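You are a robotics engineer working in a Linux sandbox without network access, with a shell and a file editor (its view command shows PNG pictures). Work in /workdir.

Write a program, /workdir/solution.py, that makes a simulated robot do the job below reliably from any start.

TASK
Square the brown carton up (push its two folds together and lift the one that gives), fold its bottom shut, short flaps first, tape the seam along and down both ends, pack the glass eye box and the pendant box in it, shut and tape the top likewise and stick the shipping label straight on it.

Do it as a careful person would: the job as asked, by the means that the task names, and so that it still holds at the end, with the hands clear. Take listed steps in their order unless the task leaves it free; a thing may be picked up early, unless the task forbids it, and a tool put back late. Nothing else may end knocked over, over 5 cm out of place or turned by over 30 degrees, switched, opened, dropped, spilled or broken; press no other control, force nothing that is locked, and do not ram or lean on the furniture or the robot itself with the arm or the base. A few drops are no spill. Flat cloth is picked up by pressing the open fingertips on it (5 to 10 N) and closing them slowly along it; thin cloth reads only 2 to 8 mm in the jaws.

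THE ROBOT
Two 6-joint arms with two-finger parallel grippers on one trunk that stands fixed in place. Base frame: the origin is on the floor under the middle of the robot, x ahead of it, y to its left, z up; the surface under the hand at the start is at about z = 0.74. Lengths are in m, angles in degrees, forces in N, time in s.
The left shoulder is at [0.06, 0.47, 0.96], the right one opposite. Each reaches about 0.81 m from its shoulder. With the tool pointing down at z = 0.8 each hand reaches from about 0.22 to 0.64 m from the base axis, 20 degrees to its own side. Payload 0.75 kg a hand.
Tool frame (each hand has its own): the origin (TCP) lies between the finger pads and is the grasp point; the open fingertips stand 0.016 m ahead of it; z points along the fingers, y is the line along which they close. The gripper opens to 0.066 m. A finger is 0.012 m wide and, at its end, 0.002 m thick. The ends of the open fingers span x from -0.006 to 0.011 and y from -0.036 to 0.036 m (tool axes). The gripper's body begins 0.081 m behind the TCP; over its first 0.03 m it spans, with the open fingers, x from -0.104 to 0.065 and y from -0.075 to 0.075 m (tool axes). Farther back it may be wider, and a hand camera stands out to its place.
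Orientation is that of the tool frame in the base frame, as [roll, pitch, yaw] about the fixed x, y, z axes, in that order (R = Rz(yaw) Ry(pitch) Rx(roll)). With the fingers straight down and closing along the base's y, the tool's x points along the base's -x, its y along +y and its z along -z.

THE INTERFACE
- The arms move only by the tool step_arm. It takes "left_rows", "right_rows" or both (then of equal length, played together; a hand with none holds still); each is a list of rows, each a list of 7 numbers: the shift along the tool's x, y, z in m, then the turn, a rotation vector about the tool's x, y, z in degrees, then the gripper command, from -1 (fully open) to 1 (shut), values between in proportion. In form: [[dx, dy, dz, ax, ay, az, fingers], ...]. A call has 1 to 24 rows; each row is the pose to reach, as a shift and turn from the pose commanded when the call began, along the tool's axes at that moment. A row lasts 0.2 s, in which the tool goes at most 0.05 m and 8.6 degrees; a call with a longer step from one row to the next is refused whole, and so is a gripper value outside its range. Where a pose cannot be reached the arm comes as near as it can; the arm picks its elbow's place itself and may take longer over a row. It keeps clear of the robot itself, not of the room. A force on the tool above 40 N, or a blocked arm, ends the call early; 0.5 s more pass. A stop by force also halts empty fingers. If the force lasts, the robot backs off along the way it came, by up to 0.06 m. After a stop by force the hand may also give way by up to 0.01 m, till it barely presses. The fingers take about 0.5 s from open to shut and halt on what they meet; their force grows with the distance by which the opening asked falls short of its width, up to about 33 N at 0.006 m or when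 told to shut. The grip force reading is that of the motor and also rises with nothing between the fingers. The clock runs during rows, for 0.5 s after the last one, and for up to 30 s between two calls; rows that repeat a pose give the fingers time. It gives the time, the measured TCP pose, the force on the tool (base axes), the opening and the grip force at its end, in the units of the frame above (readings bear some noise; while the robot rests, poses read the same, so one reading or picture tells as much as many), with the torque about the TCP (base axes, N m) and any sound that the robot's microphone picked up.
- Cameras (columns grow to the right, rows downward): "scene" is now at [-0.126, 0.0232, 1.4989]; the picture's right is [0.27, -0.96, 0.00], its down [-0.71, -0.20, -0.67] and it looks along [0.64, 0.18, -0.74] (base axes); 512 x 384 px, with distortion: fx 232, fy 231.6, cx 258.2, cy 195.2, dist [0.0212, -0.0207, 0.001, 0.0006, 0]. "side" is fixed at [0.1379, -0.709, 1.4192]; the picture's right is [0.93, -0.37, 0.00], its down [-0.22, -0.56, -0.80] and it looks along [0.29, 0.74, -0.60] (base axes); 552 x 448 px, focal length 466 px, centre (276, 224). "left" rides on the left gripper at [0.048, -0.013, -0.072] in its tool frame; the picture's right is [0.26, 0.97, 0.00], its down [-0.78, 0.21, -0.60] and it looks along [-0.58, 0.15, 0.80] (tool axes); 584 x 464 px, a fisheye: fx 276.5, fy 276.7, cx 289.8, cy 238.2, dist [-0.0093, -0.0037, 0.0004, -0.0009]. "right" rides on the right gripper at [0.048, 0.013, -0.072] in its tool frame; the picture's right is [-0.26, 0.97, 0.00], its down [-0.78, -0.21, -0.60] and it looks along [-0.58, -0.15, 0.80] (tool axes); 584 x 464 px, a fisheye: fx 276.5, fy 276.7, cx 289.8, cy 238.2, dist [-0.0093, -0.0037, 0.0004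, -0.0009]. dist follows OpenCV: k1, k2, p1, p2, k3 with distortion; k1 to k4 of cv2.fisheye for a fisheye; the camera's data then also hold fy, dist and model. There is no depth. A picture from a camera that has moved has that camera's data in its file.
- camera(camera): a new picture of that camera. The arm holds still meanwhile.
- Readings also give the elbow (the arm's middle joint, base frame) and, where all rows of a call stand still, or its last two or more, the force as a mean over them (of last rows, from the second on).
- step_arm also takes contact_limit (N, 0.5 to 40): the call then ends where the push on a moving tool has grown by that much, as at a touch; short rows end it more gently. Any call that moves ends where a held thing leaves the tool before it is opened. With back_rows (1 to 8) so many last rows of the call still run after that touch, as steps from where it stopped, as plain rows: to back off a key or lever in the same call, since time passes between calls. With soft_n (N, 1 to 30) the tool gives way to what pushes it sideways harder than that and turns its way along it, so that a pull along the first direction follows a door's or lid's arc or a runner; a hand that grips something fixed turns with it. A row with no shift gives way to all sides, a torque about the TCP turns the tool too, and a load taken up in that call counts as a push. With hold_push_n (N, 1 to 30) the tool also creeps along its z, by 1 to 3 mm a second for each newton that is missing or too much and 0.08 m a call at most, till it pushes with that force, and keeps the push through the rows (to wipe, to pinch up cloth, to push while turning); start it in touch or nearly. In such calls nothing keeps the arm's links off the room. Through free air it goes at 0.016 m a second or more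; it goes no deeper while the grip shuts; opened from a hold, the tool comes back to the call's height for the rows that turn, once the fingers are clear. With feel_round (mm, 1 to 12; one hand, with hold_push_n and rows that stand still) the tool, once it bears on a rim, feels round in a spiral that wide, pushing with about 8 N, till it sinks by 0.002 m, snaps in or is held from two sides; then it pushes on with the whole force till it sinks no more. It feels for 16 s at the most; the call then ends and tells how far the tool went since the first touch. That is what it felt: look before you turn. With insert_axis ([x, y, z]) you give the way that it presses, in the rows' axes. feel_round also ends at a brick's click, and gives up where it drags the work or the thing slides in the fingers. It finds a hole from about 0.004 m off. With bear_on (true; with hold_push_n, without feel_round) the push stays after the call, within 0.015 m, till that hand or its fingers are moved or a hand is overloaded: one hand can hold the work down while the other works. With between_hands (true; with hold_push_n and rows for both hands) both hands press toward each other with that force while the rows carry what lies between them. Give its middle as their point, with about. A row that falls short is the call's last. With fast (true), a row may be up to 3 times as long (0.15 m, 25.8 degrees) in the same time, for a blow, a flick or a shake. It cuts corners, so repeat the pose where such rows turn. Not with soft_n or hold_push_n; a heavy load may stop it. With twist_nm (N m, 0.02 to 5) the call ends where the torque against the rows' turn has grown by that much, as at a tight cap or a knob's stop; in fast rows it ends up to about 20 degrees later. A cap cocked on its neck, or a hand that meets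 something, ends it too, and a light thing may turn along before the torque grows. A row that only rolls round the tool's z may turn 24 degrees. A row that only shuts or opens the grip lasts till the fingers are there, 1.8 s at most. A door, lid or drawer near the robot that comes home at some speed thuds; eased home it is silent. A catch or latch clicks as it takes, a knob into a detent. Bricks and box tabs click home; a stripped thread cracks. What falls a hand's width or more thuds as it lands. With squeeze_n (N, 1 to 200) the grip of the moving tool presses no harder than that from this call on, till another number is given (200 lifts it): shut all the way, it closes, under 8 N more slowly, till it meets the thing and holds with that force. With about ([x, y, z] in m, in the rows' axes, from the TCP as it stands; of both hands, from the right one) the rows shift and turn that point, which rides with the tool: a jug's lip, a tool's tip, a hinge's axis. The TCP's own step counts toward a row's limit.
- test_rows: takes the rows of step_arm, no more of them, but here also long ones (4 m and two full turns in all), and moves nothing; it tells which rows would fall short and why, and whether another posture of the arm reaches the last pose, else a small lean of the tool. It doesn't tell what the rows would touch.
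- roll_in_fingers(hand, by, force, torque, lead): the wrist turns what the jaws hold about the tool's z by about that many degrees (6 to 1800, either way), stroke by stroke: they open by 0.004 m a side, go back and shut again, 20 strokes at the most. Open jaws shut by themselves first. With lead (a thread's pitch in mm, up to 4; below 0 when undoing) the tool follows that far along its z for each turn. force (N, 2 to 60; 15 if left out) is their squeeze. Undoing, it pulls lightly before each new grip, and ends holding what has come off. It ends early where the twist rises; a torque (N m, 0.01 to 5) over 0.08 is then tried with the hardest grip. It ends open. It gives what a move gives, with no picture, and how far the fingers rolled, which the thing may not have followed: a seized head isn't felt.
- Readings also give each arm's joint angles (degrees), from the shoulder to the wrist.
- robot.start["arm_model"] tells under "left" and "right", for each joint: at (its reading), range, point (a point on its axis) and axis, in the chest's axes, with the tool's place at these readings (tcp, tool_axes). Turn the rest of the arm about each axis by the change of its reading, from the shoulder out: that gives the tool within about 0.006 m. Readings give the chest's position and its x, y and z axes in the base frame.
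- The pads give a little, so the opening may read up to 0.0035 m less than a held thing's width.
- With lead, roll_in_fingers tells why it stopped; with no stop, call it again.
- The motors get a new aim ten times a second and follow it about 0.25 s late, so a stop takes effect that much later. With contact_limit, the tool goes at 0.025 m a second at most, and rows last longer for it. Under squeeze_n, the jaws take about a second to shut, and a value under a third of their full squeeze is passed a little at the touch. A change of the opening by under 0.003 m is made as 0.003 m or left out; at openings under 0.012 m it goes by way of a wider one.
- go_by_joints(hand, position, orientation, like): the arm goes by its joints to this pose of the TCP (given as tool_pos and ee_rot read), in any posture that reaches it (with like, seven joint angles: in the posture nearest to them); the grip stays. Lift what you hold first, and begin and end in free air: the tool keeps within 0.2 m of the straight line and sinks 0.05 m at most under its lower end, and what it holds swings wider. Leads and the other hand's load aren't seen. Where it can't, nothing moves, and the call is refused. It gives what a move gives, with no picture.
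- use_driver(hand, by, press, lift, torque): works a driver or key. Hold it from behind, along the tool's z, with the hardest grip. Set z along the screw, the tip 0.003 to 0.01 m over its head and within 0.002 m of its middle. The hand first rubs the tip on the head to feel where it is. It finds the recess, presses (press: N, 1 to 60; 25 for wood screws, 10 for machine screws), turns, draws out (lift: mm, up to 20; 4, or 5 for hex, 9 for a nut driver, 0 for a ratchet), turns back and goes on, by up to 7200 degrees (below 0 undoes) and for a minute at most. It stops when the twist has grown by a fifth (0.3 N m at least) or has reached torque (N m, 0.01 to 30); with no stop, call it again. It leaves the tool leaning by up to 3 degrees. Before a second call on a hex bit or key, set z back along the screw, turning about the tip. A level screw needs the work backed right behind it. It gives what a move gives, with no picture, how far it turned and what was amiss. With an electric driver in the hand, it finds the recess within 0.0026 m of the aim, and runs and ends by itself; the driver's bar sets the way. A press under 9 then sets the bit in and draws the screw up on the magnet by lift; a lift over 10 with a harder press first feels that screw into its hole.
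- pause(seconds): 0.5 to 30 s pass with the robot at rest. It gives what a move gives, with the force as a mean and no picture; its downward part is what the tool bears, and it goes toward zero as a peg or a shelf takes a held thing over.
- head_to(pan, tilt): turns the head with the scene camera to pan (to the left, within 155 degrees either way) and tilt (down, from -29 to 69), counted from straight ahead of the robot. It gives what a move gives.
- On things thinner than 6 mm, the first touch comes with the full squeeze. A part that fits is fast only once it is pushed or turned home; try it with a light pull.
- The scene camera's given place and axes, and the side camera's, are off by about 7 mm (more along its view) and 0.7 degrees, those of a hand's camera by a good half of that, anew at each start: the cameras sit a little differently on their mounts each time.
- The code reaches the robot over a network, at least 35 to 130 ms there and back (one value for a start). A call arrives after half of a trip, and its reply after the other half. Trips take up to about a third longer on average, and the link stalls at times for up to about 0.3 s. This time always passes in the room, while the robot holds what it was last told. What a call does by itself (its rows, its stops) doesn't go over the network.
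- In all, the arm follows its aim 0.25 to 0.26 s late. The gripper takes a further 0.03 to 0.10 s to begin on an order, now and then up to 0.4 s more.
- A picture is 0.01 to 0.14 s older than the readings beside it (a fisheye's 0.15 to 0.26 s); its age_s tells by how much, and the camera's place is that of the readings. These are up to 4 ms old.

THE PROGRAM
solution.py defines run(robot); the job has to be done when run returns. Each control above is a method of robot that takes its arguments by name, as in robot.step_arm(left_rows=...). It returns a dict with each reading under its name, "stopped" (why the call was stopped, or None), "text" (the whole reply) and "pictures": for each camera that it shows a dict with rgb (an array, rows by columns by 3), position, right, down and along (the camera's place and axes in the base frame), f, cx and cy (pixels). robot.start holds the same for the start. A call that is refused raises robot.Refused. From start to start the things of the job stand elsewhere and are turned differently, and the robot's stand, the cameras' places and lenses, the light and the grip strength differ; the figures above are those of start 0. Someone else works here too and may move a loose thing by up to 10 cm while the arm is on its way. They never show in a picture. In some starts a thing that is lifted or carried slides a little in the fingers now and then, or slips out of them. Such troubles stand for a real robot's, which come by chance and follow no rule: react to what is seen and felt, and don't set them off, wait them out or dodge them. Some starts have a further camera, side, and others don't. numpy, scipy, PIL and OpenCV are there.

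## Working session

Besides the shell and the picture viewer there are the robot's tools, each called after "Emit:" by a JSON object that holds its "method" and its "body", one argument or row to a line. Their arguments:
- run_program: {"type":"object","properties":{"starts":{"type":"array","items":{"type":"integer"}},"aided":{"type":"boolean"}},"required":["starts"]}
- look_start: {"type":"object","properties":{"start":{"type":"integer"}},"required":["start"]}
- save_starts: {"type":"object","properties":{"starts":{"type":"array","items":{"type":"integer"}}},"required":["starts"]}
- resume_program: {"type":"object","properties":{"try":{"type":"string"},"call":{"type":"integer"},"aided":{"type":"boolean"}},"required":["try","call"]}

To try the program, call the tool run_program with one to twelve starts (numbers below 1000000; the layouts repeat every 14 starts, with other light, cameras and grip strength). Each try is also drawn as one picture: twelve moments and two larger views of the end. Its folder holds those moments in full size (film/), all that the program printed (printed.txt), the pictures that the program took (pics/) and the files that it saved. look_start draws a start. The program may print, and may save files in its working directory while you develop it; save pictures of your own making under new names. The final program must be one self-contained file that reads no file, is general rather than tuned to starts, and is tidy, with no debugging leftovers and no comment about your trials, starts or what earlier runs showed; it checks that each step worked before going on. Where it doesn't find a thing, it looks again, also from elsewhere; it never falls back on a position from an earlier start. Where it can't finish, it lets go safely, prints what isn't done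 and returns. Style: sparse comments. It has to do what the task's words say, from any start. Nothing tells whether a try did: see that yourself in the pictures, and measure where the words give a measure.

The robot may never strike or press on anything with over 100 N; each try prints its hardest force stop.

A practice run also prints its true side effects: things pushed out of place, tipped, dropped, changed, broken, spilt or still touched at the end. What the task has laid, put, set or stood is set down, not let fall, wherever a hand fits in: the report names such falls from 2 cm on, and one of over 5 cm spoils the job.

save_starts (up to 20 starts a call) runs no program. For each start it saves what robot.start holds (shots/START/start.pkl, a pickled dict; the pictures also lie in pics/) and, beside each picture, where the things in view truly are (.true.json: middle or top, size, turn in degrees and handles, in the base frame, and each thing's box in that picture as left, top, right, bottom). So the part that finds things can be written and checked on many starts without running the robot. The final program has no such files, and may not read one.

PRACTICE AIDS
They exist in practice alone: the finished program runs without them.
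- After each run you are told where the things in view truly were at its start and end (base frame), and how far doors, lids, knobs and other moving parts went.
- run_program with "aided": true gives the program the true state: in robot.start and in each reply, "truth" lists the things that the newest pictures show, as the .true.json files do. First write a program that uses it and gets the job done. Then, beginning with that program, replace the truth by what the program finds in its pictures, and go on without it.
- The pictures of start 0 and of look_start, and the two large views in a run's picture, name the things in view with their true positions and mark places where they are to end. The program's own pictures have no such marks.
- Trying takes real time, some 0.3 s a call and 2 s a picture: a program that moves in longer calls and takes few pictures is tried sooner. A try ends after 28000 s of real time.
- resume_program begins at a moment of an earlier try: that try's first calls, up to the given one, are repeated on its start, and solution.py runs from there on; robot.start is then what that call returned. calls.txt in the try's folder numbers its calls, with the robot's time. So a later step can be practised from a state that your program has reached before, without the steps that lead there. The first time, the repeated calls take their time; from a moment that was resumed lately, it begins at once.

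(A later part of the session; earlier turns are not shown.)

```bash
cd /workdir/src; sed -n 481,860p e_job.py
```

```text
    # ------------------------------------------------------------ turning the shut carton

    def holder(self, height, tilt=5):
        """The open left hand astride the seam."""
        return by_tip(self.carton.at(-0.074, 0, height), self.carton.R @ tool(40, tilt), OPEN)

    def seat(self):
        rig = self.rig
        if np.linalg.norm(rig.left.p - self.holder(0)[0]) > 0.08:
            self.hover(lambda _: dict(left=self.holder(0.03)))
        else:
            rig.move('left', (rig.left.true_pose()[0] + 0.018 * Z,))
            self.look()
        rig.move('left', self.holder(0.018))
        rig.press('left', self.holder(-0.004), 0.011)

    def drag(self, spot, az, force):
        """Takes the carton along between both hands."""
        rig, carton = self.rig, self.carton
        goal = carton.placed(spot, az)
        count = 1 + int(max(abs(az - carton.az) / 3.5, np.linalg.norm(goal.centre - carton.centre) / 0.008))
        way = []
        for t in [*np.arange(1, count + 1) / count, 1, 1]:
            Q, poses = rot(Z, t * (az - carton.az)), {}
            for hand, arm in rig.arms.items():
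                offset = Q @ (arm.p - carton.centre)
                p = mix(carton.centre, goal.centre, t) + offset
                motion = goal.centre - carton.centre + np.radians(az - carton.az) * np.cross(Z, offset)
                poses[hand] = p + arm.give(p, min(1, t * count / 3) * force * unit(motion)), Q @ arm.R
            way.append(poses)
        rig.play(both(way))
        self.carton = goal
        return self.look()

    def to_tape_spot(self):
        rig = self.rig
        rig.shift('right', self.carton.R @ [0.02, 0, 0.05])
        self.travel(right=self.carton.on_wall(90, -0.06, 0.025, 0.07))
        rig.move('right', self.carton.on_wall(90, -0.06, 0.02))
        rig.move('right', self.carton.on_wall(90, -0.06, 0), step=0.01)
        for _ in range(3):
            if self.drag(TAPE_SPOT, TAPE_AZ, 4).az > TAPE_AZ - 2.5:
                break
            rig.line(left=(rig.left.true_pose()[0] - 0.011 * Z,), right=self.carton.on_wall(90, -0.06, 0))
        rig.line(left=(rig.left.true_pose()[0] - 0.011 * Z,), right=self.carton.on_wall(90, -0.06, 0.02))
        rig.shift('right', 0.07 * Z)
        self.look()

    def slide_to(self, spot, az):
        """Turns the taped carton in strokes, its corners between the open hands."""
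        rig = self.rig

        def hands(carton, toward, gap, lift=0.0, squeeze=0.0):
            poses = {}
            for hand, side in (('left', toward), ('right', toward + 180)):
                p, R, grip = carton.on_corner(side, gap, lift)
                poses[hand] = p + rig.arms[hand].give(p, squeeze * carton.R @ rot(Z, side) @ X), R, grip
            return poses

        def plan(carton):
            """Which corners to take, and how far to turn them."""
            todo = az - carton.az
            facing = wrap(carton.az + 45, 90, -79 - 4 * np.sign(todo))
            return facing - carton.az, np.clip(facing + todo, -128, -30) - facing

        def stroke():
            toward, angle = plan(self.carton)
            self.travel(**hands(replace(self.carton, az=-135), 45, 0.04, 0.07))
            carton = self.hover(lambda carton: hands(carton, toward, 0.025, 0.06))
            rig.line(**hands(carton, toward, 0.02))
            rig.line(step=0.008, **hands(carton, toward, 0, squeeze=5))
            way = [carton, *carton.way_to(spot, carton.az + (angle if abs(az - carton.az - angle) > 6 else az - carton.az))]
            rig.play(both([hands(now, toward, 0, squeeze=5) for now in way + way[-1:]]))
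            rig.line(step=0.012, **hands(way[-1], toward, 0.02))
            rig.line(**hands(way[-1], toward, 0.025, 0.06))
            self.carton = way[-1]
            self.look()

        def recover():
            self.withdraw(*SIDE)
            self.carton = self.find('carton', [self.carton.moved((0, 0), by) for by in (0, -60, 60)], reach=0.2)

        for _ in range(7):
            if abs(az - self.carton.az) < 2.5 and np.linalg.norm(self.carton.centre[:2] - spot) < 0.012:
                break
            self.persist(stroke, recover)
        else:
            raise Trouble('the carton does not turn')
        self.carton.az = wrap(self.carton.az, 180, -70)

    def half_turn(self):
        self.slide_to(TAPE_SPOT, TAPE_AZ - 180)
        self.park('right')
        self.seat()

    # ------------------------------------------------------------ taping

    def gun_grasp(self, gun, lift=0.0, grip=None):
        p = gun.at(*GUN_GRIP)
        tilts = [t for t in range(26, -1, -2) if all(
            (q := self.rig.right.joints(p + z * Z, tool(gun.yaw, t))) is not None and q[4] > 12 for z in (0, 0.1))]
        if not tilts:
            raise Trouble('the tape gun is out of reach')
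        return p + lift * Z, tool(gun.yaw, tilts[0]), grip

    def take_gun(self):
        """Grips lightly at first, so that the gun swings in the jaws till it rests on the hand."""
        rig = self.rig
        self.close_in('tape gun', 'right', lambda gun: self.travel(right=self.gun_grasp(gun, 0.14, AJAR)))
        gun = self.things['tape gun']
        rig.settle('right', self.gun_grasp(gun, 0.04))
        rig.settle('right', self.gun_grasp(gun), step=0.01)
        rig.move('right', (None, None, SHUT), hold=7, squeeze_n=self.gun_squeeze)
        self.check_gun()
        self.armed, self.gun_home = True, self.gun_home or gun
        rig.shift('right', 0.04 * Z, step=0.008)
        rig.shift('right', [-0.015, 0, 0.12], step=0.02)
        rig.shift('right', [-0.015, 0, 0.12], step=0.025, squeeze_n=200)
        self.check_gun()

    def check_gun(self):
        self.rig.check_hold('tape gun', 0.012, 0.035, 'right')

    def put_gun_back(self):
        rig, gun = self.rig, self.gun_home
        self.travel(pace=0.5, right=self.gun_grasp(gun, 0.28))
        rig.move('right', self.gun_grasp(gun, 0.07))
        self.check_gun()
        rig.settle('right', self.gun_grasp(gun), step=0.01)
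        self.check_gun()
        rig.grip(hold=2, right=AJAR)
        self.armed, self.gun_home, self.things['tape gun'] = False, None, gun
        rig.shift('right', 0.14 * Z)

    def disarm(self):
        """Puts the gun back if the hand still has it, or else finds where it lies."""
        rig = self.rig
        if self.armed and rig.right.width > 0.012:
            rig.shift('right', [0, -0.03, 0.08], step=0.012, squeeze_n=200)
            self.put_gun_back()
        else:
            self.armed = False
            self.withdraw('right')
            self.look_all_over('tape gun')

    def roller(self, u, w, dip):
        """The right hand's pose with the roller's axle at (u, w) over the seam and the gun dipping by `dip`."""
        R = self.carton.R @ rot(Y, 180 - dip) @ rot(X, 90) @ GUN_IN_HAND.T
        sag = mix(self.sag[WALL_DIP], self.sag[TOP_DIP], (dip - WALL_DIP) / (TOP_DIP - WALL_DIP))
        return self.carton.at(u, 0, w) - R @ self.nose - sag, R, SHUT

    def roll(self, *corners, step=0.008):
        way = []
        for a, b in zip((self.corner, *corners), corners):
            count = 1 + int(max(np.hypot(a[0] - b[0], a[1] - b[1]) / step, abs(a[2] - b[2]) / 2.5))
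            way += [self.roller(*mix(a, b, i / count)) for i in range(1, count + 1)]
        self.corner = corners[-1]
        self.rig.play({'right': way})
        self.check_gun()
        return self.rig.heard

    def roller_reached(self):
        p, R = self.rig.right.true_pose()
        return (p + R @ self.nose - self.carton.centre) @ self.carton.R[:, 0]

    def weigh_gun(self):
        """Notes how far the roller hangs off its aim."""
        arm = self.rig.right
        p, R = arm.true_pose()
        self.sag[self.corner[2]] = p - arm.p + (R - arm.R) @ self.nose
        self.roll(self.corner)

    def bring_gun(self):
        rig = self.rig
        self.nose, self.sag = ROLLER_IN_HAND, dict.fromkeys((WALL_DIP, TOP_DIP), -0.012 * Z)
        self.corner = (0.12, 0.08, TOP_DIP)
        self.travel(pace=0.5, right=self.roller(*self.corner))
        self.roll((0.09, 0.05, TOP_DIP))
        if has_moved(self.carton, self.look()):
            raise Trouble('the carton was moved')
        p, R = rig.right.true_pose()
        gun = self.eyes.held_gun(hanging_gun(p, R))
        if gun is None:
            self.gun_squeeze *= 0.8
            raise Trouble('the tape gun hangs askew')
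        self.nose = R.T @ (gun.at(*GUN_ROLLER) - p)
        self.weigh_gun()
        self.roll((ON_WALL + 0.028, 0.035, 55), (ON_WALL + 0.02, -0.03, WALL_DIP), step=0.014)

    def lay_tape(self, start=-0.030):
        """Rolls a strip up the right end wall and along the seam to past its middle; the tape rips as it is laid."""
        rig, pressed = self.rig, ON_WALL - 0.026
        for w in np.arange(start, start + 0.014, 0.004):
            self.roll((ON_WALL + 0.012, w - 0.008, WALL_DIP), (ON_WALL + 0.005, w, WALL_DIP), step=0.012)
            self.weigh_gun()
            if 'rip' in self.roll((pressed, w, WALL_DIP), step=0.012):
                break
        else:
            raise Trouble('the tape did not take on the end wall')
        self.peek('press')
        heard = self.roll((pressed, 0, WALL_DIP), step=0.005)
        for hop in ON_TOP + np.array([0.015, 0.027, 0.04]):
            wall = min(self.roller_reached(), ON_WALL - 0.005)
            self.peek('rim')
            heard += self.roll((wall - 0.008, hop, 43), (wall - 0.021, hop, 47), step=0.005)
            self.peek('hop')
            heard += self.roll((wall - 0.021, ON_TOP - 0.011, 55), step=0.005)
            self.peek('down')
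            heard += self.roll((wall - 0.036, ON_TOP - 0.013, TOP_DIP), (0.025, ON_TOP - 0.013, TOP_DIP))
            self.peek('top')
            if self.roller_reached() < 0.042:
                break
            heard += self.roll((pressed, 0, WALL_DIP))
            self.look()
        else:
            raise Trouble('the roller does not get over the rim')
        rig.shift('left', self.carton.R @ [-0.01, 0, 0.03])
        rig.shift('left', self.carton.R @ [-0.12, 0, 0.06])
        heard += self.roll((-0.03, ON_TOP - 0.013, TOP_DIP))
        cut = self.roll((-0.03, ON_TOP + 0.01, TOP_DIP), (0.01, 0.05, TOP_DIP), (0.10, 0.06, TOP_DIP), step=0.012)
        if 'snap' in heard or 'snap' not in cut:
            raise Trouble('the tape did not tear off where it should')
        self.roll((0.14, 0.10, 68), step=0.014)

    def tape_half(self):
        def recover():
            self.disarm()
            self.look()
            if has_moved(self.carton, self.carton.placed(TAPE_SPOT, TAPE_AZ)) or abs(self.carton.az - TAPE_AZ) > 4:
                self.seat()
                self.to_tape_spot()
            self.seat()

        self.persist(lambda: (self.take_gun(), self.bring_gun(), self.lay_tape()), recover, 6)
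        self.persist(self.put_gun_back, lambda: (self.disarm(), self.take_gun()), 5)

    # ------------------------------------------------------------ packing

    def pick_box(self, name):
        """Takes a box across its width, leaning the hand away from whatever stands close by."""
        rig = self.rig

        def grasp(way, lift=0.0):
            box, (flip, lean, tilt, along) = self.things[name], way
            Q = rot(Z, box.yaw + flip) @ rot(X, lean)
            p = box.at(0, 0, box.size[2] - BOX_BITE) + along * Q[:, 0] + 0.004 * sin(lean) * Q[:, 1]
            return p + lift * Z + min(lift, 0.03) * (Q[:, 2] - Z), Q @ tool(0, tilt), OPEN

        def merit(way):
            poses = [grasp(way, z) for z in (0, 0.02, 0.04, 0.07, 0.11, 0.16, 0.22)]
            if min(joint_margin(rig.left.joints(*rig.left.complete(*pose)[:2])) for pose in poses) < 5:
                return -1
            room = min(self.room('left', poses, name).min(), 0.014)
            return room - 0.0003 * abs(way[1]) - 0.0003 * abs(way[2] - PACK_TILT) - 0.1 * abs(way[3] - 0.008)

        def reach_for(_):
            way = max(product((0, 180), (-14, -7, 0, 7, 14), (18, PACK_TILT, 34), (-0.008, 0.008)), key=merit)
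            self.note(way, merit(way))
            self.travel(left=grasp(way, 0.22))
            rig.move('left', grasp(way, 0.07))
            return way

        way = self.close_in(name, 'left', reach_for)
        rig.settle('left', grasp(way, 0.035))
        rig.settle('left', grasp(way), step=0.008)
        rig.move('left', (None, None, SHUT), hold=7, squeeze_n=BOX_SQUEEZE)
        self.check_box(name)
        rig.shift('left', 0.03 * Z, step=0.008)
        rig.shift('left', 0.19 * Z, step=0.025)
        self.check_box(name)
        return way[3]

    def check_box(self, name):
        width = self.things[name].size[1]
        self.rig.check_hold(name, width - 0.01, width + 0.006, 'left')

    def put_box_in(self, name, slot, lean):
        rig, along = self.rig, self.pick_box(name)
        height, ahead = self.things[name].size[2] - BOX_BITE, min(0.015, along + 0.017)

        def inside(lift, ahead):
            R = self.carton.R @ rot(Y, -lean) @ tool(90, PACK_TILT)
            return self.carton.at(slot, ahead, height + lift - WALL + 0.027 * sin(lean)), R

        carton = self.look()
        rig.travel(left=(carton.at(-0.04, along, 0.17), carton.R @ tool(90, PACK_TILT)))
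        self.hover(lambda _: dict(left=inside(0.2, along)))
        rig.settle('left', inside(0.2, along))
        self.check_box(name)
        rig.move('left', inside(0.15, along), step=0.012)
        rig.move('left', inside(0.13, ahead), step=0.012)
        rig.move('left', inside(0.02, ahead), step=0.012)
        rig.move('left', inside(0.002, ahead), step=0.005)
        rig.grip(left=OPEN)
        del self.things[name]
        rig.move('left', inside(0.14, ahead), step=0.015)
        rig.move('left', (self.carton.at(-0.06, 0, 0.16), self.carton.R @ tool(90, PACK_TILT)), squeeze_n=200)
        self.snap()

    def pack(self, name, slot, lean):
        def recover():
            self.withdraw('left')
            self.look()
            self.look_all_over(name)

        self.persist(lambda: self.put_box_in(name, slot, lean), recover, 5)

    # ------------------------------------------------------------ labelling

    def take_label(self):
        """Pinches the end of the label that sticks out of the feeder and peels it off."""
        rig = self.rig

        def pinch(back, lift, grip=jaws(0.022)):
            return feeder.at(-LABEL[0] / 2 - back, 0, LABEL[2] + lift), tool(feeder.yaw, 73, -90), grip

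        self.park(*SIDE)
        feeder = self.things['label'] = self.find('label', [self.things['label']])
        self.bend_wrist('left', up=True)
        self.travel(left=pinch(0.04, 0.12))
        rig.settle('left', pinch(0.035, 0.007))
        rig.settle('left', pinch(0.001, 0.004), step=0.006)
        rig.grip(hold=4, left=SHUT)
        rig.move('left', pinch(0.006, 0.02, SHUT), step=0.005)
        rig.move('left', pinch(0.04, 0.05, SHUT), step=0.008)
        rig.move('left', pinch(0.07, 0.15, SHUT), step=0.012)

    def stick_label(self):
        """Lays the label along the far flap, free end first, and presses it down all over."""
        rig, carton, length = self.rig, self.look(), LABEL[0]

        def holding(height, grip=SHUT, back=0.0):
            u = length / 2 - np.sqrt(length ** 2 - min(height, 0.06) ** 2) - back
            tilt = 62 if grip != SHUT else np.interp(height, (0.008, 0.04), (62, 73))
            return carton.at(u, LABEL_ASIDE, height + 0.002), carton.R @ tool(0, tilt, -90), grip

        def pressing(u, height, aside=0.0):
            return by_tip(carton.at(u, LABEL_ASIDE + aside, height), carton.R @ tool(90, 10), jaws(0.022))

        rig.travel(left=holding(0.13))
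        rig.settle('left', holding(0.07))
        rig.play({'left': [holding(height) for height in np.linspace(0.07, 0.01, 15)]})
        rig.travel(right=pressing(0.032, 0.06))
        rig.move('right', pressing(0.032, 0.015))
        rig.press('right', pressing(0.032, -0.003), 0.007)
        ajar = jaws(0.014)
        rig.grip(left=ajar)
        rig.move('left', holding(0.014, ajar, 0.02), step=0.004)
        rig.move('left', holding(0.03, ajar, 0.05), step=0.008)
        rig.move('left', holding(0.16, ajar, 0.07))
        self.park('left')
        depth = (rig.right.p - pressing(0, 0)[0])[2]
        spots = [(0.034 * u, 0.028 * v) for u, v in ((1, 0), (0, 0), (-1, 0), (-1, 1), (0, 1), (1, 1), (1, 0), (1, -1), (0, -1), (-1, -1))]
        rig.play({'right': [pressing(u, height, aside) for u, aside in spots
                            for height in (0.012, 0.012, 0.002, depth, depth, depth, 0.002, 0.012)]})
        rig.shift('right', 0.1 * Z)
        self.park('right')
        self.snap()

    def steps(self):
        def shut_and_tape(end):
            return [(f'folding the {end} shut', self.fold_short_flaps),
                    (f'folding the {end} shut', self.fold_long_flaps),
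                    *((f'taping the {end}', step) for step in (self.to_tape_spot, self.tape_half, self.half_turn, self.tape_half))]

        return [('squaring the carton up', lambda: self.persist(self.survey, lambda: None)),
                ('squaring the carton up', self.erect),
                *shut_and_tape('bottom'),
                ('packing the boxes', self.turn_over),
                ('packing the boxes', lambda: self.pack('glass eye box', 0.04, 16)),
                ('packing the boxes', lambda: self.pack('pendant box', -0.03, 0)),
                *shut_and_tape('top'),
                ('sticking the label on', self.take_label),
                ('sticking the label on', self.stick_label)]
```

```bash
cd /workdir/src; cat b_rig.py; cat z_dev.py
```

```text
class Arm:
    """One arm: its calibration, the pose aimed at and the command that stands for it."""

    def __init__(self, name):
        self.name = name
        self.cal = np.zeros(15)  # joint offsets, camera turn, camera shift and shoulder shift, in degrees and mm
        self.slack = np.zeros(6)
        self.grip = OPEN
        self.wrist_up = False
        self.sent_is_exact = False

    def read(self, reply):
        key = self.name + '_'
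        self.q = np.delete(reply[key + 'joint angles'], 2)
        R = Rotation.from_euler('xyz', reply[key + 'ee_rot'], degrees=True).as_matrix()
        self.reading = np.array(reply[key + 'tool_pos']), R
        self.width = reply[key + 'width']
        self.force = np.array(reply[key + 'ft_force'])

    def true_pose(self):
        p, R = forward(self.name, self.q + self.cal[:6])[:2]
        p0, R0 = forward(self.name, self.q)[:2]
        return self.reading[0] + p - p0 + self.cal[12:] / 1000, R @ R0.T @ self.reading[1]

    def tip(self):
        p, R = self.true_pose()
        return p + R @ TIP

    def aim_here(self):
        self.p, self.R = self.true_pose()
        self.sent, self.sent_is_exact = self.reading, False

    def recalibrate(self, cal):
        q = self.joints(self.p, self.R)
        self.cal = cal
        self.p, self.R = self.pose(q)

    def joints(self, p, R):
        q = inverse(self.name, p - self.cal[12:] / 1000, R, self.wrist_up)
        return None if q is None else q - self.cal[:6]

    def pose(self, q):
        p, R = forward(self.name, q + self.cal[:6])[:2]
        return p + self.cal[12:] / 1000, R

    def commands(self, path):
        """Leads each pose by what the joints will lose to their weight and friction."""
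        last, slack, out = self.joints(self.p, self.R), self.slack, []
        for p, R, grip in path:
            q = self.joints(p, R)
            if joint_margin(q) < 0:
                raise Trouble(f'the {self.name} hand cannot reach {np.round(p, 3)}')
            if last is not None:
                slack = np.clip(slack + np.clip((q - last) / 0.15, -1, 1), -1, 1)
            last = q
            tcp, _, elbow, wrist = forward(self.name, q)
            load = sum(w * np.hypot(*(a - shoulder(self.name))[:2]) for w, a in ((8.8, elbow), (8.8, wrist), (4.9, tcp)))
            lead = slack * [0.18, 0.23 + 0.06 * load, 0.52, 0.27, 0.27, 0.2] - [0, 0.15 + 0.1 * load, 0.5, 0, 0, 0]
            out.append((*forward(self.name, q + lead)[:2], grip, slack))
        return out

    def give(self, p, force):
        """How far past p the hand must be sent to push there with this force."""
        around = np.cross(Z, p - shoulder(self.name))
        return around * (around @ force) / 125 + force / 2500

    def complete(self, p=None, R=None, grip=None):
        p = self.p if p is None else np.array(p, float)
        R = lean_into_reach(self.name, p - self.cal[12:] / 1000, self.R if R is None else R)
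        return p, R, self.grip if grip is None else grip


class Rig:
    """Moves the arms in true base coordinates."""

    def __init__(self, robot):
        self.robot = robot
        self.arms = {name: Arm(name) for name in SIDE}
        self.left, self.right = self.arms['left'], self.arms['right']
        self.heard, self.gaze = '', None
        self.take(robot.start)
        for arm in self.arms.values():
            arm.aim_here()

    def take(self, reply):
        for arm in self.arms.values():
            arm.read(reply)
        self.heard += ' '.join(line for line in reply['text'].split('\n') if line.startswith('heard'))
        return reply

    def call(self, control, **arguments):
        try:
            return self.take(getattr(self.robot, control)(**arguments))
        except self.robot.Refused as refusal:
            raise Trouble(str(refusal)) from None

    def pause(self, seconds):
        self.call('pause', seconds=seconds)

    def turn_head(self, pan, tilt):
        if self.gaze != (pan, tilt):
            self.call('head_to', pan=pan, tilt=tilt)
            self.gaze = pan, tilt

    def by_joints(self, arm, command, like):
        angles = Rotation.from_matrix(command[1]).as_euler('xyz', degrees=True)
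        self.call('go_by_joints', hand=arm.name, position=list(command[0]), orientation=list(angles),
                  like=list(np.insert(like, 2, 0)))
        arm.sent, arm.sent_is_exact = command, True

    def resync(self, hand):
        """After a stop the command is known only roughly; a move by joints sets it anew."""
        arm = self.arms[hand]
        if not arm.sent_is_exact:
            with suppress(Trouble):
                self.by_joints(arm, arm.sent, arm.q)

    def cross_wrist(self, hand):
        """Takes the wrist through its straight pose, which only a move by joints can do."""
        arm = self.arms[hand]
        q = arm.joints(arm.p, arm.R) * [1, 1, 1, 1, -1, 1]
        self.by_joints(arm, forward(hand, q)[:2], q)
        arm.wrist_up, (arm.p, arm.R) = not arm.wrist_up, arm.pose(q)

    def play(self, paths, **options):
        """Runs lists of (position, orientation, grip), one for each hand that moves."""
        count = max(map(len, paths.values()))
        paths = {h: [self.arms[h].complete(*pose) for pose in path + path[-1:] * (count - len(path))]
                 for h, path in paths.items()}
        plans = {h: self.arms[h].commands(path) for h, path in paths.items()}
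        self.heard = ''
        for first in range(0, count, 24):
            last, rows = min(first + 24, count), {}
            for h, plan in plans.items():
                p0, R0 = self.arms[h].sent
                rows[h + '_rows'] = [[*(R0.T @ (p - p0)), *rotvec(R0.T @ R), float(g)] for p, R, g, _ in plan[first:last]]
            why = self.call('step_arm', **rows, **options)['stopped']
            for h, plan in plans.items():
                arm = self.arms[h]
                arm.p, arm.R, arm.grip = paths[h][last - 1]
                arm.sent, arm.slack = plan[last - 1][:2], plan[last - 1][3]
                if why:
                    arm.aim_here()
            if why:
                raise Trouble(why)

    def line(self, step=0.032, swing=6, hold=0, options=None, **targets):
        """Straight moves of one or both hands; parts of a target that are None stay as they are."""
        ends = {h: self.arms[h].complete(*target) for h, target in targets.items()}
        turns = {h: rotvec(R @ self.arms[h].R.T) for h, (_, R, _) in ends.items()}
        count = 1 + int(max(max(np.linalg.norm(ends[h][0] - self.arms[h].p) / step, np.linalg.norm(turns[h]) / swing, 1)
                            for h in ends))
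        times = [*np.arange(1, count + 1) / count, *[1] * hold]
        self.play({h: [(mix(self.arms[h].p, p, t), turn(turns[h] * t) @ self.arms[h].R, grip) for t in times]
                   for h, (p, _, grip) in ends.items()}, **(options or {}))

    def move(self, hand, pose, step=0.032, swing=6, hold=0, **options):
        self.line(step, swing, hold, options, **{hand: pose})

    def shift(self, hand, by, **more):
        self.move(hand, (self.arms[hand].p + by,), **more)

    def grip(self, hold=3, **grips):
        self.line(hold=hold, **{hand: (None, None, grip) for hand, grip in grips.items()})

    def check_hold(self, what, least, most, *hands):
        if not all(least < self.arms[hand].width < most for hand in hands):
            raise Trouble(f'the {what} is not in the jaws')

    def pinch(self, *hands):
        self.grip(**dict.fromkeys(hands, SHUT))
        self.check_hold('flap', 0.0008, 0.012, *hands)

    def follow(self, hand, path):
        self.move(hand, path[0])
        self.play({hand: path[1:]})

    def settle(self, hand, pose, within=0.002, **more):
        """Moves there and then takes up what error is left."""
        self.move(hand, pose, **more)
        for _ in range(3):
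            error = pose[0] - self.arms[hand].true_pose()[0]
            if np.linalg.norm(error) < within:
                break
            self.shift(hand, 0.8 * error)

    def touch_down(self, hand, within=0.024):
        """Lowers the hand in small steps till it no longer follows; returns the tool's height."""
        arm = self.arms[hand]
        for _ in range(int(within / 0.003)):
            before = arm.tip()[2]
            self.shift(hand, -0.003 * Z)
            if before - arm.tip()[2] < 0.0012 and arm.true_pose()[0][2] - arm.p[2] > 0.002:
                return arm.true_pose()[0][2]
        raise Trouble(f'the {hand} hand found nothing to touch')

    def press(self, hand, pose, depth=0.009):
        """Goes down onto a surface and sinks the aim this far below it, about a newton a millimetre."""
        arm = self.arms[hand]
        self.move(hand, pose, step=0.01)
        for _ in range(2):
            missing = depth - (arm.true_pose()[0][2] - arm.p[2])
            if abs(missing) > 0.0015:
                self.shift(hand, -missing * Z)

    def travel(self, pace=1.0, **targets):
        """Long moves through free air, with the joints turning evenly."""
        ways, count = {}, 1
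        for h, target in targets.items():
            self.resync(h)
            arm = self.arms[h]
            p, R, grip = arm.complete(*target)
            start, end = arm.joints(arm.p, arm.R), arm.joints(p, R)
            if joint_margin(end) < 0:
                raise Trouble(f'the {h} hand cannot reach {np.round(p, 3)}')
            ways[h] = arm.q if start is None else start, end, grip
            poses = [arm.pose(mix(*ways[h][:2], t)) for t in np.linspace(0, 1, 11)]
            for a, b in zip(poses, poses[1:]):
                rows = max(np.linalg.norm(a[0] - b[0]) / 0.035, np.linalg.norm(rotvec(a[1].T @ b[1])) / 6.5)
                count = max(count, 1 + int(max(10 * rows, np.abs(end - ways[h][0]).max() / 9) / pace))
        self.play({h: [(*self.arms[h].pose(mix(start, end, i / count)), grip) for i in range(1, count + 1)]
                   for h, (start, end, grip) in ways.items()})


# ================= dev harness
import pickle, traceback, os
np.set_printoptions(precision=3, suppress=True, linewidth=170)
LOG = open('log.txt', 'w')
def log(*a): __import__('builtins').print(*a, file=LOG, flush=True)
class Proxy:
    def __init__(s, robot, n=0, T=None):
        s.r = robot; s.n = n; s.T = dict(T or {}); s.start = s.o = robot.start; s.Refused = robot.Refused; s.upd(s.o); s.dry = type(robot).__name__ == 'Fake'
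    def upd(s, o):
        s.o = o
        for t in o.get('truth', []) if o.get('pictures') else []: s.T[t['name']] = dict(t, n=s.n)
    def __getattr__(s, k):
        f = getattr(s.r, k)
        def g(**kw):
            s.n += 1; o = f(**kw); s.upd(o); return o
        return g
_play = Rig.play
def play(s, paths, **kw):
    try: return _play(s, paths, **kw)
    finally:
      if s.robot.n>=CFG.get('quiet',0):
        line = f"{s.robot.n} {s.robot.o.get('clock',0):.0f}s"
        for h in paths:
            a = s.arms[h]; p, R = a.true_pose(); i = lambda v: ','.join(str(int(round(x))) for x in v)
            line += f" {h[0]}({i(a.p*1000)}) e{i((p-a.p)*1000)} r{np.linalg.norm(rotvec(R@a.R.T)):.0f} F{i(a.force)} w{a.width*1000:.1f}"
        why = s.robot.o.get('stopped')
        log(line, s.heard.replace('heard:', '#')[:60], why[:110] if why else '')
Rig.play = play
def true_carton(T, guess):
    g = lambda n: T.get('brown carton ' + n, {'now': np.nan})
    t = T['brown carton']; az = wrap(t['yaw'], 180, guess.az); swapped = abs(wrap(az - t['yaw'])) > 90
    walls = sorted((g(n + ' wall') for n in ('left', 'right', 'back')), key=lambda w: -w.get('n', -1))
    shear = walls[0]['now'] if 'back' not in walls[0].get('name', '') else 180 - walls[0]['now']
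    options = [replace(guess, az=az, shear=sh, centre=np.array(t['centre']) + k * replace(guess, az=az).R @ (0.092 * np.array([cos(sh), sin(sh), 0]) + Y * CARD / 2))
               for k in (1, -1) for sh in [shear if guess.pitch or (k == 1) != swapped else 180 - shear]]
    c = min(options, key=lambda c: np.linalg.norm(c.centre - guess.centre))
    end = 'top' if guess.far_end_shut else 'bottom'; front_near = c is options[0]
    names = dict(L='right' if swapped else 'left', R='left' if swapped else 'right', F='front' if front_near else 'back', K='back' if front_near else 'front')
    c.flaps = {k: f['now'] if f.get('n', 0) >= t.get('n', 0) else np.nan for k, v in names.items() for f in [g(f'{v} {end} flap')]}
    c.fresh = t.get('n', 0) >= max(x.get('n', 0) for x in T.values())
    return c
def true_block(T, n):
    if n == 'label feeder':
        t = T['shipping label']; return Feeder(np.array(t['centre'][:2]), t['yaw'] + 90, LABEL)
    if 'gun' in n: return Gun(np.array(T[n]['centre']), rot(Z, T[n]['yaw']))
    return Block(np.array(T[n]['centre'][:2]), T[n]['yaw'], *BOXES[n])
def show(c): return f"({c.centre[0]*1000:.0f},{c.centre[1]*1000:.0f},{c.centre[2]*1000:.0f}) az{c.az:.1f} sh{c.shear:.1f} " + ' '.join(f'{k}{v:.0f}' for k, v in c.flaps.items())
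RealEyes = Eyes
TRUE_NAME = {'purple': 'pendant box', 'teal': 'glass eye box'}
def true_like(T, thing):
    if isinstance(thing, Carton): return true_carton(T, thing)
    n = 'red tape gun' if isinstance(thing, Gun) else 'label feeder' if isinstance(thing, Feeder) else TRUE_NAME[thing.colour]
    b = true_block(T, n)
    if n in BOXES: b.yaw = wrap(b.yaw, 180, thing.yaw)
    return b
I = lambda v: ','.join(str(int(round(x))) for x in v)
class Eyes(RealEyes):
    def view(s, camera='scene'):
        r = s.rig.robot
        if r.dry: r.camera(camera=camera); return None
        v = RealEyes.view(s, camera)
        pickle.dump((r.o['pictures'][camera], dict(r.T), s.head, {h: (a.q, a.cal, a.reading, a.width) for h, a in s.rig.arms.items()}), open(f'see{r.n:03d}.pkl', 'wb'))
        return v
    def find(s, guesses, camera='scene', **k):
        r = s.rig.robot; guess = guesses[0]
        if not r.dry:
            pickle.dump(([(type(g).__name__, vars(g)) for g in guesses], k), open(f'guess{r.n + 1:03d}.pkl', 'wb'))
            return RealEyes.find(s, guesses, camera, **k)
        s.view(camera)
        if isinstance(guess, Carton) and guess.shear == FLAT: c = r.T['brown carton']; return Carton(np.array([*c['centre'][:2], TABLE + CARD / 2 + HALF_WIDE]), c['yaw'], 90, 90).with_shear(2)
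        return guess if isinstance(guess, Carton) else true_like(r.T, guess)
    def held_gun(s, guess):
        if s.rig.robot.dry: s.view(); return guess
        s.prior = guess; return RealEyes.held_gun(s, guess)
    def note(s, view, found, score, thing):
        r = s.rig.robot; T = r.T
        line = f"  SEE {r.n} {'' if found > (0.15 if view.arm else 0.25) else 'REJECTED '}{view.name[0]} q{score:.2f}/{found:.2f} "
        if thing is None: return log(line)
        line += show(thing) if isinstance(thing, Carton) else f"{getattr(thing, 'colour', None) or type(thing).__name__}{' FLIPPED' if getattr(thing, 'flipped', 0) else ''} ({I(1000 * thing.at(0, 0, 0))}) y{thing.yaw:.0f}"
        try:
            t = true_like(T, thing)
            if isinstance(thing, Carton):
                line += f" |{' ' if t.fresh else ' STALE '}e{I(1000 * (thing.centre - t.centre))} a{thing.az - t.az:.1f} TRUE sh{t.shear:.0f} " + ' '.join(f'{k}{v:.0f}' for k, v in t.flaps.items()) + f" t{T['brown carton']['tilt']}"
            elif score == 1:
                c = true_carton(T, r.job.carton); true = true_roller(T, c)[0]; loc = lambda x: c.R.T @ (x - c.at(0, 0, 0)) * 1000; g = s.prior
                line += f" | true {I(true)} e{I(loc(thing.at(*GUN_ROLLER)) - true)} vs prior {I(1000 * g.R.T @ (thing.at(*GUN_ROLLER) - g.at(*GUN_ROLLER)))} rot {I(rotvec(g.R.T @ thing.R))}"
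            else: line += f" | e{I(1000 * (thing.at(0, 0, 0) - t.at(0, 0, 0))[:2])} a{thing.yaw - t.yaw:.1f}"
        except Exception: pass
        log(line)
_calibrate = calibrate
def calibrate(views, carton):
    if views[0] is None: return dict(left=np.zeros(15), right=np.zeros(15), scene=np.zeros(6)), carton
    cals, c = _calibrate(views, carton)
    for k, v in cals.items(): log('  CAL', k, np.round(v, 1))
    return cals, c
def _snap(job):
    r = job.rig.robot
    if not r.T or r.dry or not CFG.get('peek', 1): return
    job.eyes.view(); T = r.T; t = true_carton(T, job.carton)
    log('  PEEK', r.n, show(t), ''.join(f" {n[0]}({I(t.R.T @ (T[n]['centre'] - t.at(0, 0, -WALL)) * 1000)})y{wrap(T[n]['yaw'] - t.az, 180):.0f}t{T[n]['tilt']}" for n in (*BOXES, 'shipping label') if n in T))
Job.snap = _snap; Job.note = lambda job, *a: log('  NOTE', *a)
print = lambda *a: log('RETRY', *(str(x)[:170] for x in a), *[f'{f.name}:{f.lineno}' for f in traceback.extract_tb(__import__('sys').exc_info()[2])][2:-1])
_hold = Rig.check_hold
Rig.check_hold = lambda s, *a: None if s.robot.dry else _hold(s, *a)
_touch = Rig.touch_down
def touch(s, hand, **k):
    if not s.robot.dry: return _touch(s, hand, **k)
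    s.shift(hand, -0.008 * Z); return s.arms[hand].p[2]
Rig.touch_down = touch
def state(job):
    plain = lambda x: x and (type(x).__name__, vars(x))
    return dict(n=job.rig.robot.n, T=job.rig.robot.T, arms={h: vars(a) for h, a in job.rig.arms.items()}, carton=plain(job.carton), things={k: plain(v) for k, v in job.things.items()},
                more={k: v for k, v in vars(job).items() if k not in ('rig', 'eyes', 'carton', 'things', 'gun_home')}, eyes={k: v for k, v in vars(job.eyes).items() if k == 'head'})
def run(robot):
    st = pickle.load(open('/workdir/runs/' + CFG['state'], 'rb')) if CFG.get('state') else None
    r = Proxy(robot, *((st['n'], st['T']) if st else ())); job = Job(r); first = CFG.get('first', 0)
    if st:
        mk = lambda x: x and globals()[x[0]](**x[1])
        for h, a in job.rig.arms.items(): vars(a).update(st['arms'][h])
        job.carton = mk(st['carton']); job.things = {k: mk(v) for k, v in st['things'].items()}; vars(job).update(st['more']); vars(job.eyes).update(st['eyes']); first = CFG.get('first', st['step'])
    r.job = job
    if r.dry: robot.job = job
    try:
        steps = job.steps()
        for i in range(first, min(len(steps), CFG.get('last', 99) + 1)):
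            log('STEP', i, steps[i][1].__name__)
            r.step = steps[i][0]
            if r.dry: robot.step = f'{i}:{steps[i][1].__name__}'
            steps[i][1]()
            pickle.dump(dict(state(job), step=i + 1), open(f'after{i}.pkl', 'wb')); log('SAVED', f'after{i}', 'call', r.n)
        if 'extra' in globals(): extra(job)
    except Exception as e:
        where = [f'{f.name}:{f.lineno}' for f in traceback.extract_tb(e.__traceback__)][1:]
        log('ERROR', repr(e)[:200], *where)
        if r.dry: __import__('builtins').print('ERROR', robot.step, repr(e)[:200], *where)
def true_roller(T, c):
    g = T['red tape gun']; loc = lambda x: c.R.T @ (np.array(x) - c.at(0, 0, 0)) * 1000
    C, H = loc(g['centre']), loc(g['handles'][0]); d = H - C
    dip = np.degrees(np.arctan2(d[2], d[0])) - 10.3
    x, y = np.array([-cos(dip), 0, -sin(dip)]), np.array([sin(dip), 0, -cos(dip)])
    true = C + 142.5 * x - 51.5 * y; true[1] = C[1] - d[1] * 1.5
    return true, dip
def _peek(job, tag=''):
    h = job.rig.heard; gun_log(job, tag); job.rig.heard = h
Job.peek = _peek
def gun_log(job, tag='', cam='scene'):
    r = job.rig.robot
    if r.dry or not r.T or not CFG.get('peek', 1): return
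    job.eyes.view(cam)
    c = true_carton(r.T, job.carton); g = r.T['red tape gun']; a = job.rig.right; p, R = a.true_pose()
    loc = lambda x: c.R.T @ (np.array(x) - c.at(0, 0, 0)) * 1000
    true, dip = true_roller(r.T, c)
    G = c.R.T @ R @ GUN_IN_HAND; nose = getattr(job, 'nose', ROLLER_IN_HAND); model = loc(p + R @ nose); cmd = loc(a.p + a.R @ nose)
    i = lambda v: ','.join(str(int(round(t))) for t in v)
    log(f"  GUN {r.n} {tag} true {i(true)} dip{dip:.0f} | model {i(model)} | cmd {i(cmd)} | j1 {(a.q - a.joints(a.p, a.R))[0]:.1f} F{i(c.R.T@a.force)} w{a.width*1000:.1f} c{i(c.centre[:2]*1000)} az{c.az:.0f} F{c.flaps['F']:.0f} K{c.flaps['K']:.0f}", job.rig.heard[7:30])
    return true / 1000
```

```bash
cd /workdir; cat src/a_geo.py src/c_things.py; cat tmp/pieces.py; cat errs lg
```

```text
"""Squares up a flat carton, shuts and tapes its bottom, packs it, shuts and tapes its top and labels it."""
from contextlib import suppress
from copy import copy
from dataclasses import dataclass, field, replace
from itertools import product

import cv2
import numpy as np
from scipy import ndimage
from scipy.optimize import least_squares
from scipy.spatial.transform import Rotation

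X, Y, Z = np.eye(3)
SIDE = {'left': 1.0, 'right': -1.0}
TABLE = 0.74
OPEN, SHUT = -1.0, 1.0


class Trouble(Exception):
    """A step did not work."""


# ---------------------------------------------------------------- geometry

def unit(v):
    return np.asarray(v, float) / np.linalg.norm(v)


def turn(vector):
    return Rotation.from_rotvec(vector, degrees=True).as_matrix()


def rot(axis, angle):
    x, y, z = unit(axis)
    k = np.array([[0, -z, y], [z, 0, -x], [-y, x, 0]])
    return np.eye(3) + sin(angle) * k + (1 - cos(angle)) * k @ k


def rotvec(R):
    return Rotation.from_matrix(R).as_rotvec(degrees=True)


def sin(angle):
    return np.sin(np.radians(angle))


def cos(angle):
    return np.cos(np.radians(angle))


def heading(v):
    return np.degrees(np.arctan2(v[1], v[0]))


def wrap(angle, period=360, around=0):
    return (angle - around + period / 2) % period - period / 2 + around


def mix(a, b, t):
    return np.asarray(a) * (1 - t) + np.asarray(b) * t


def frame(z, y):
    z = unit(z)
    y = unit(y - z * (y @ z))
    return np.c_[np.cross(y, z), y, z]


def tool(az, tilt, roll=0):
    """Fingers down, then swung by tilt toward the heading az."""
    return rot(Z, az) @ rot(Y, 180 - tilt) @ rot(Z, roll)


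TIP = np.array([0.0025, 0, 0.016])


def by_tip(point, R, grip=None):
    return point - R @ TIP, R, grip


def jaws(width):
    return 1 - width / 0.033


# ---------------------------------------------------------------- the arms

LIMITS = np.array([[-175, 175], [-104, 70], [2, 178], [-175, 175], [-105, 126], [-175, 175.0]])
UPPER_ARM, FOREARM, HAND, WRIST_REACH = np.array([0.05955, 0, 0.3]), 0.3, 0.1997, 0.599


def shoulder(hand):
    return np.array([0.06, 0.47 * SIDE[hand], 0.96])


def forward(hand, q):
    """Tool position and orientation, elbow and wrist at the joint angles q."""
    s = -SIDE[hand]
    upper = rot(Z, s * q[0]) @ rot(Y, q[1])
    fore = upper @ rot(Y, q[2])
    R = fore @ rot(Z, s * q[3]) @ rot(Y, q[4]) @ rot(Z, s * q[5])
    elbow = shoulder(hand) + upper @ UPPER_ARM
    wrist = elbow + FOREARM * fore[:, 2]
    return wrist + HAND * R[:, 2], R, elbow, wrist


def inverse(hand, p, R, wrist_up=False):
    """Joint angles for a tool pose, or None out of reach."""
    s = -SIDE[hand]
    w = p - HAND * R[:, 2] - shoulder(hand)
    a, crank = np.linalg.norm(UPPER_ARM), np.arctan2(UPPER_ARM[0], UPPER_ARM[2])
    c = (w @ w - a * a - FOREARM ** 2) / (2 * a * FOREARM)
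    if abs(c) > 1:
        return None
    bend = np.arccos(c)
    lift = np.arctan2(np.hypot(w[0], w[1]), w[2]) - np.arctan2(FOREARM * np.sin(bend), a + FOREARM * c) - crank
    az = np.arctan2(w[1], w[0])
    M = (rot(Z, np.degrees(az)) @ rot(Y, np.degrees(lift + bend + crank))).T @ R
    k = -1 if wrist_up else 1
    return np.degrees([s * az, lift, bend + crank, s * np.arctan2(k * M[1, 2], k * M[0, 2]),
                       k * np.arccos(np.clip(M[2, 2], -1, 1)), s * np.arctan2(k * M[2, 1], -k * M[2, 0])])


def lean_into_reach(hand, p, R, most=12):
    """Swings the tool a little toward the line from the shoulder where the wrist would be out of reach."""
    way = p - shoulder(hand)
    length = np.linalg.norm(way)
    allowed = np.arccos(np.clip((length ** 2 + HAND ** 2 - WRIST_REACH ** 2) / (2 * length * HAND), -1, 1))
    excess = np.degrees(np.arccos(np.clip(way @ R[:, 2] / length, -1, 1)) - allowed)
    return R if excess <= 0 else rot(np.cross(R[:, 2], way), min(excess, most)) @ R


def joint_margin(q):
    return -99 if q is None else min((q - LIMITS[:, 0]).min(), (LIMITS[:, 1] - q).min(), abs(q[4]) - 2)


def box_points(low, high, gap):
    grid = [np.linspace(a, b, int(np.ceil((b - a) / gap)) + 1) for a, b in zip(low, high)]
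    P = np.stack(np.meshgrid(*grid), -1).reshape(-1, 3)
    return P[(np.isclose(P, low) | np.isclose(P, high)).any(1)]


def box_distance(P, centre, R, size):
    d = np.abs((P - centre) @ R) - np.asarray(size) / 2
    return np.linalg.norm(np.maximum(d, 0), axis=-1) + np.minimum(d.max(-1), 0)


# Rail, motor, the two cameras and the wrist, in tool millimetres.
HAND_PARTS = [((-28, -75, -94), (25, 75, -67)), ((-38, -30, -132), (15, 30, -94)), ((-104, -25, -111), (-60, 25, -85)),
              ((-125, -25, -130), (-60, 25, -111)), ((40, -28, -88), (65, 28, -66)), ((-22, -22, -200), (22, 22, -132))]
PLATFORM = np.array([-0.11, 0, 0.733]), np.eye(3), (0.6, 1.4, 0.2)
HAND_BODY = np.vstack([box_points(low, high, 20) for low, high in HAND_PARTS]) / 1000


def hand_points(p, R, grip):
    fingers = [(x, side * (16.5 * (1 - grip) + y), 16 - 61 * t) for t in np.linspace(0, 1, 6) for side in (-1, 1)
               for x in np.linspace(-3.5 - 23.5 * t, 8.5 + 21.5 * t, 3) for y in (0, 2 + 25 * t)]
    return p + np.vstack([HAND_BODY, np.array(fingers) / 1000]) @ R.T


# ---------------------------------------------------------------- the things

INNER, WALL, CARD, FLAP = np.array([0.21, 0.184]), 0.086, 0.0035, 0.094
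HALF_LONG, HALF_WIDE = (INNER + CARD) / 2
FLAT = 2
FLAPS = 'LRFK'  # the short flaps at -u and +u, the long ones at -v and +v


@dataclass
class Carton:
    """Own axes: u along the seam, v across it, w toward the end being worked on.

    That end faces up at pitch 0 and the robot at pitch 90. The walls meet at `shear` degrees.
    """
    centre: np.ndarray
    az: float
    pitch: float = 0.0
    shear: float = 90.0
    flaps: dict = field(default_factory=lambda: dict.fromkeys(FLAPS, 0.0))
    far_end_shut: bool = False

    @property
    def R(self):
        return rot(Z, self.az) @ rot(X, self.pitch)

    def at(self, u, v, w):
        """A point measured from the middle of the rim."""
        return self.centre + self.R @ [u, v, w + WALL / 2]

    def hinge(self, name, angle):
        """Middle of a flap's crease and the directions up the flap, to its inner side and along the crease."""
        slant = np.array([cos(self.shear), sin(self.shear), 0])
        sign = -1 if name in 'LF' else 1
        if name in 'LR':
            middle, crease, outward = sign * INNER[0] / 2 * X - 0.004 * Z, slant, sign * np.cross(slant, Z)
        else:
            middle, crease, outward = sign * INNER[1] / 2 * slant, X, sign * Y
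        up, inner = Z * cos(angle) - outward * sin(angle), -outward * cos(angle) - Z * sin(angle)
        return self.at(*middle + outward * CARD / 2), self.R @ up, self.R @ inner, self.R @ crease

    def pinch(self, name, angle, aside, lean, grip, back=0.0, radius=0.074):
        """Jaws round a short flap, aside from its middle and leaning along its edge."""
        hinge, up, _, crease = self.hinge(name, angle)
        R = frame(crease * sin(lean) - up * cos(lean), np.cross(up, crease))
        return hinge + up * radius + crease * aside - back * R[:, 2], R, grip

    def push(self, name, angle, radius, aside, R, grip=SHUT, off=0.003):
        """Fingertip on the outer face of a flap."""
        hinge, up, inner, crease = self.hinge(name, angle)
        return by_tip(hinge + up * radius + crease * aside - inner * off, R, grip)

    def on_wall(self, toward, aside, gap, lift=0.0):
        """Open fingers against the wall that lies behind the heading `toward`, in the carton's axes."""
        half = (HALF_WIDE if toward % 180 else HALF_LONG) + CARD / 2
        return by_tip(self.at(*rot(Z, toward) @ [-half - gap, aside, lift - 0.022]), self.R @ tool(toward, 28), OPEN)

    def on_corner(self, toward, gap, lift=0.0):
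        """Open fingers astride the upright edge that lies behind the diagonal heading `toward`."""
        way = rot(Z, toward) @ X
        corner = -np.sign(way) * [HALF_LONG + CARD / 2, HALF_WIDE + CARD / 2, 0]
        return by_tip(self.at(*corner + (0.028 - gap) * way + (lift - 0.022) * Z), self.R @ tool(toward, 28), OPEN)

    def with_flaps(self, **angles):
        return replace(self, flaps={**self.flaps, **angles})

    def with_shear(self, shear):
        """The same carton lying on the same wall."""
        move = INNER[1] / 2 * np.array([cos(shear) - cos(self.shear), sin(shear) - sin(self.shear), 0])
        return replace(self, centre=self.centre + self.R @ move, shear=shear)

    def placed(self, xy, az):
        return replace(self, centre=np.array([xy[0], xy[1], self.centre[2]]), az=az)

    def moved(self, by, angle):
        return self.placed(self.centre[:2] + by, self.az + angle)

    def raised(self, by):
        return replace(self, centre=self.centre + by * Z)

    def way_to(self, xy, az):
        count = 1 + int(max(abs(az - self.az) / 3.5, np.linalg.norm(xy - self.centre[:2]) / 0.008))
        return [self.placed(mix(self.centre[:2], xy, i / count), mix(self.az, az, i / count)) for i in range(1, count + 1)]

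    def parts(self):
        return dict(card=self.panels())

    def panels(self):
        """Walls and flaps as (centre, axes, size)."""
        out = []
        for name in FLAPS:
            length = INNER[int(name in 'LR')]
            hinge, up, inner, crease = self.hinge(name, 0)
            middle = hinge - up * ((hinge - self.centre) @ up)
            out.append((middle, np.c_[up, inner, crease], (WALL, CARD, length + 2 * CARD * sin(self.shear))))
            for mirror, angle in ((np.eye(3), self.flaps[name]), (np.eye(3) - 2 * np.outer(up, up), 90 * self.far_end_shut)):
                hinge, *axes = self.hinge(name, angle)
                axes = np.column_stack(axes)
                out.append((middle + mirror @ (hinge + axes[:, 0] * FLAP / 2 - middle), mirror @ axes,
                            (FLAP, CARD, length - 0.005)))
        return out


@dataclass
class Block:
    """Something that stands on the table."""
    xy: np.ndarray
    yaw: float
    size: tuple
    colour: str = None

    def moved(self, by, angle):
        return replace(self, xy=self.xy + by, yaw=self.yaw + angle)

    def tumbled(self):
        """The ways in which it may lie."""
        return [self, replace(self, size=np.take(self.size, [0, 2, 1]))]

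    def parts(self):
        return {self.colour: self.panels()}

    def at(self, x, y, z):
        return np.array([*self.xy, TABLE]) + rot(Z, self.yaw) @ [x, y, z]

    def panels(self):
        return [(self.at(0, 0, self.size[2] / 2), rot(Z, self.yaw), self.size)]


def disc(centre, axes, radius, height, count=6):
    """A cylinder made of boxes."""
    size = 2 * radius * cos(90 / count) * 1.008, 2 * radius * sin(90 / count), height
    return [(centre, axes @ rot(Z, 180 * i / count), size) for i in range(count)]


@dataclass
class Gun:
    """Own axes: x from the handle to the roller, z up as it lies on its side."""
    centre: np.ndarray
    R: np.ndarray

    @property
    def yaw(self):
        return heading(self.R[:, 0])

    @property
    def flipped(self):
        return self.R[2, 2] < -0.5

    def at(self, x, y, z):
        return self.centre + self.R @ [x, y, z]

    def moved(self, by, angle):
        return Gun(self.centre + [*by, 0], rot(Z, angle) @ self.R)

    def tumbled(self):
        return [Gun(self.centre, rot(Z, yaw) @ rot(X, roll)) for yaw in (0, 180) for roll in (0, 180)]

    def parts(self):
        return dict(tape=disc(self.at(0.0345, 0.008, 0), self.R, 0.0535, 0.05),
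                    red=[(self.at(-0.0895, -0.017, 0), self.R, (0.129, 0.018, 0.03)),
                         *disc(self.at(0.0345, 0.008, -0.025 if self.flipped else 0.025), self.R, 0.038, 0.001)])

    def panels(self):
        return [*sum(self.parts().values(), []), (self.at(0.115, -0.03, 0), self.R, (0.077, 0.065, 0.058))]


class Feeder(Block):
    """Placed by the label, which sticks out over its near edge."""

    def tumbled(self):
        return [self]

    def parts(self):
        Q = rot(Z, self.yaw)
        return dict(dark=[(self.at(0.026, 0, 0.037), Q, (0.118, 0.12, 0.074))],
                    white=[(self.at(0, 0, 0.0745), Q, (*self.size[:2], 0.001))])

    def panels(self):
        return sum(self.parts().values(), [])


LABEL = (0.114, 0.092, 0.075)
BOXES = {'pendant box': ((0.13, 0.052, 0.04), 'purple'), 'glass eye box': ((0.11, 0.055, 0.05), 'teal')}
GUN_HEIGHT, GUN_GRIP, GUN_ROLLER = TABLE + 0.029, (-0.06, -0.017, -0.004), np.array([0.1425, -0.0515, 0])
# Once lifted, the gun swings in the jaws till its handle rests on the hand.
ROLLER_IN_HAND, GUN_IN_HAND = np.array([-0.1613, -0.0381, 0.1233]), tool(0, 38).T
ROLLER = 0.011


def hanging_gun(p, R):
    return Gun(p + R @ (ROLLER_IN_HAND - GUN_IN_HAND @ GUN_ROLLER), R @ GUN_IN_HAND)


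def surface(thing):
    return np.vstack([centre + box_points(-np.array(size) / 2, np.array(size) / 2, 0.03) @ axes.T
                      for centre, axes, size in thing.panels()])

import re,glob,sys
for f in sorted(sum([glob.glob(f'/workdir/runs/{r}_start*/log.txt') for r in sys.argv[1:]],[]),key=lambda f:int(f.split('start')[1].split('/')[0])):
    out=None; step=0
    def flush(t=''):
        global out
        if out: print(out,t)
        out=None
    for l in open(f):
        if l.startswith('STEP'): flush(); step=l.split()[1]
        m=re.search(r'SEE \d+ (REJECTED )?s q1.00.* e(\S+) vs prior (\S+)',l)
        if m: flush(); out=f"{f.split('start')[1].split('/')[0]}/{step} e{m[2] if abs(int(m[2].split(',')[1]))<25 else '?'} "
        if not out: continue
        m=re.search(r'GUN \d+ (\w+) true (\S+) dip(\d+) \| model (\S+)',l)
        if m:
            t,mo=[list(map(int,m[i].split(','))) for i in (2,4)]
            if m[1] in('press','hop'): out+=f"{m[1][0]}{t[0]},{t[2]} " if t[0]>70 else m[1][0]+'? '
            else: out+=m[1][0]+' '
        m=re.match(r'\d+ \d+s r.* w\S+ (.*)',l)
        if m: out+=''.join(x[0].upper() for x in re.findall('rip|snap',m[1]))+'.'
        if l.startswith(('RETRY','ERROR')): flush('FAIL '+l[6:30])
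    flush()
#!/bin/bash
# errs RUNNUMBER : last step and error of each start
for d in $(ls -d /workdir/runs/$1_start* | sort -V); do echo "$(basename $d) $(grep STEP $d/log.txt | tail -1 | cut -c6-) $(grep -E 'ERROR' $d/log.txt | sed 's/the readings are from.*measured one//; s/Trouble//' | cut -c7-${W:-210})"; done
#!/bin/bash
# lg [pattern] : newest run's log
d=${RUN:-$(ls -dt /workdir/runs/*/ | head -1)}; echo $d; grep -E "${1:-.}" $d/log.txt | cut -c1-${W:-150} | tail -${N:-200}
```

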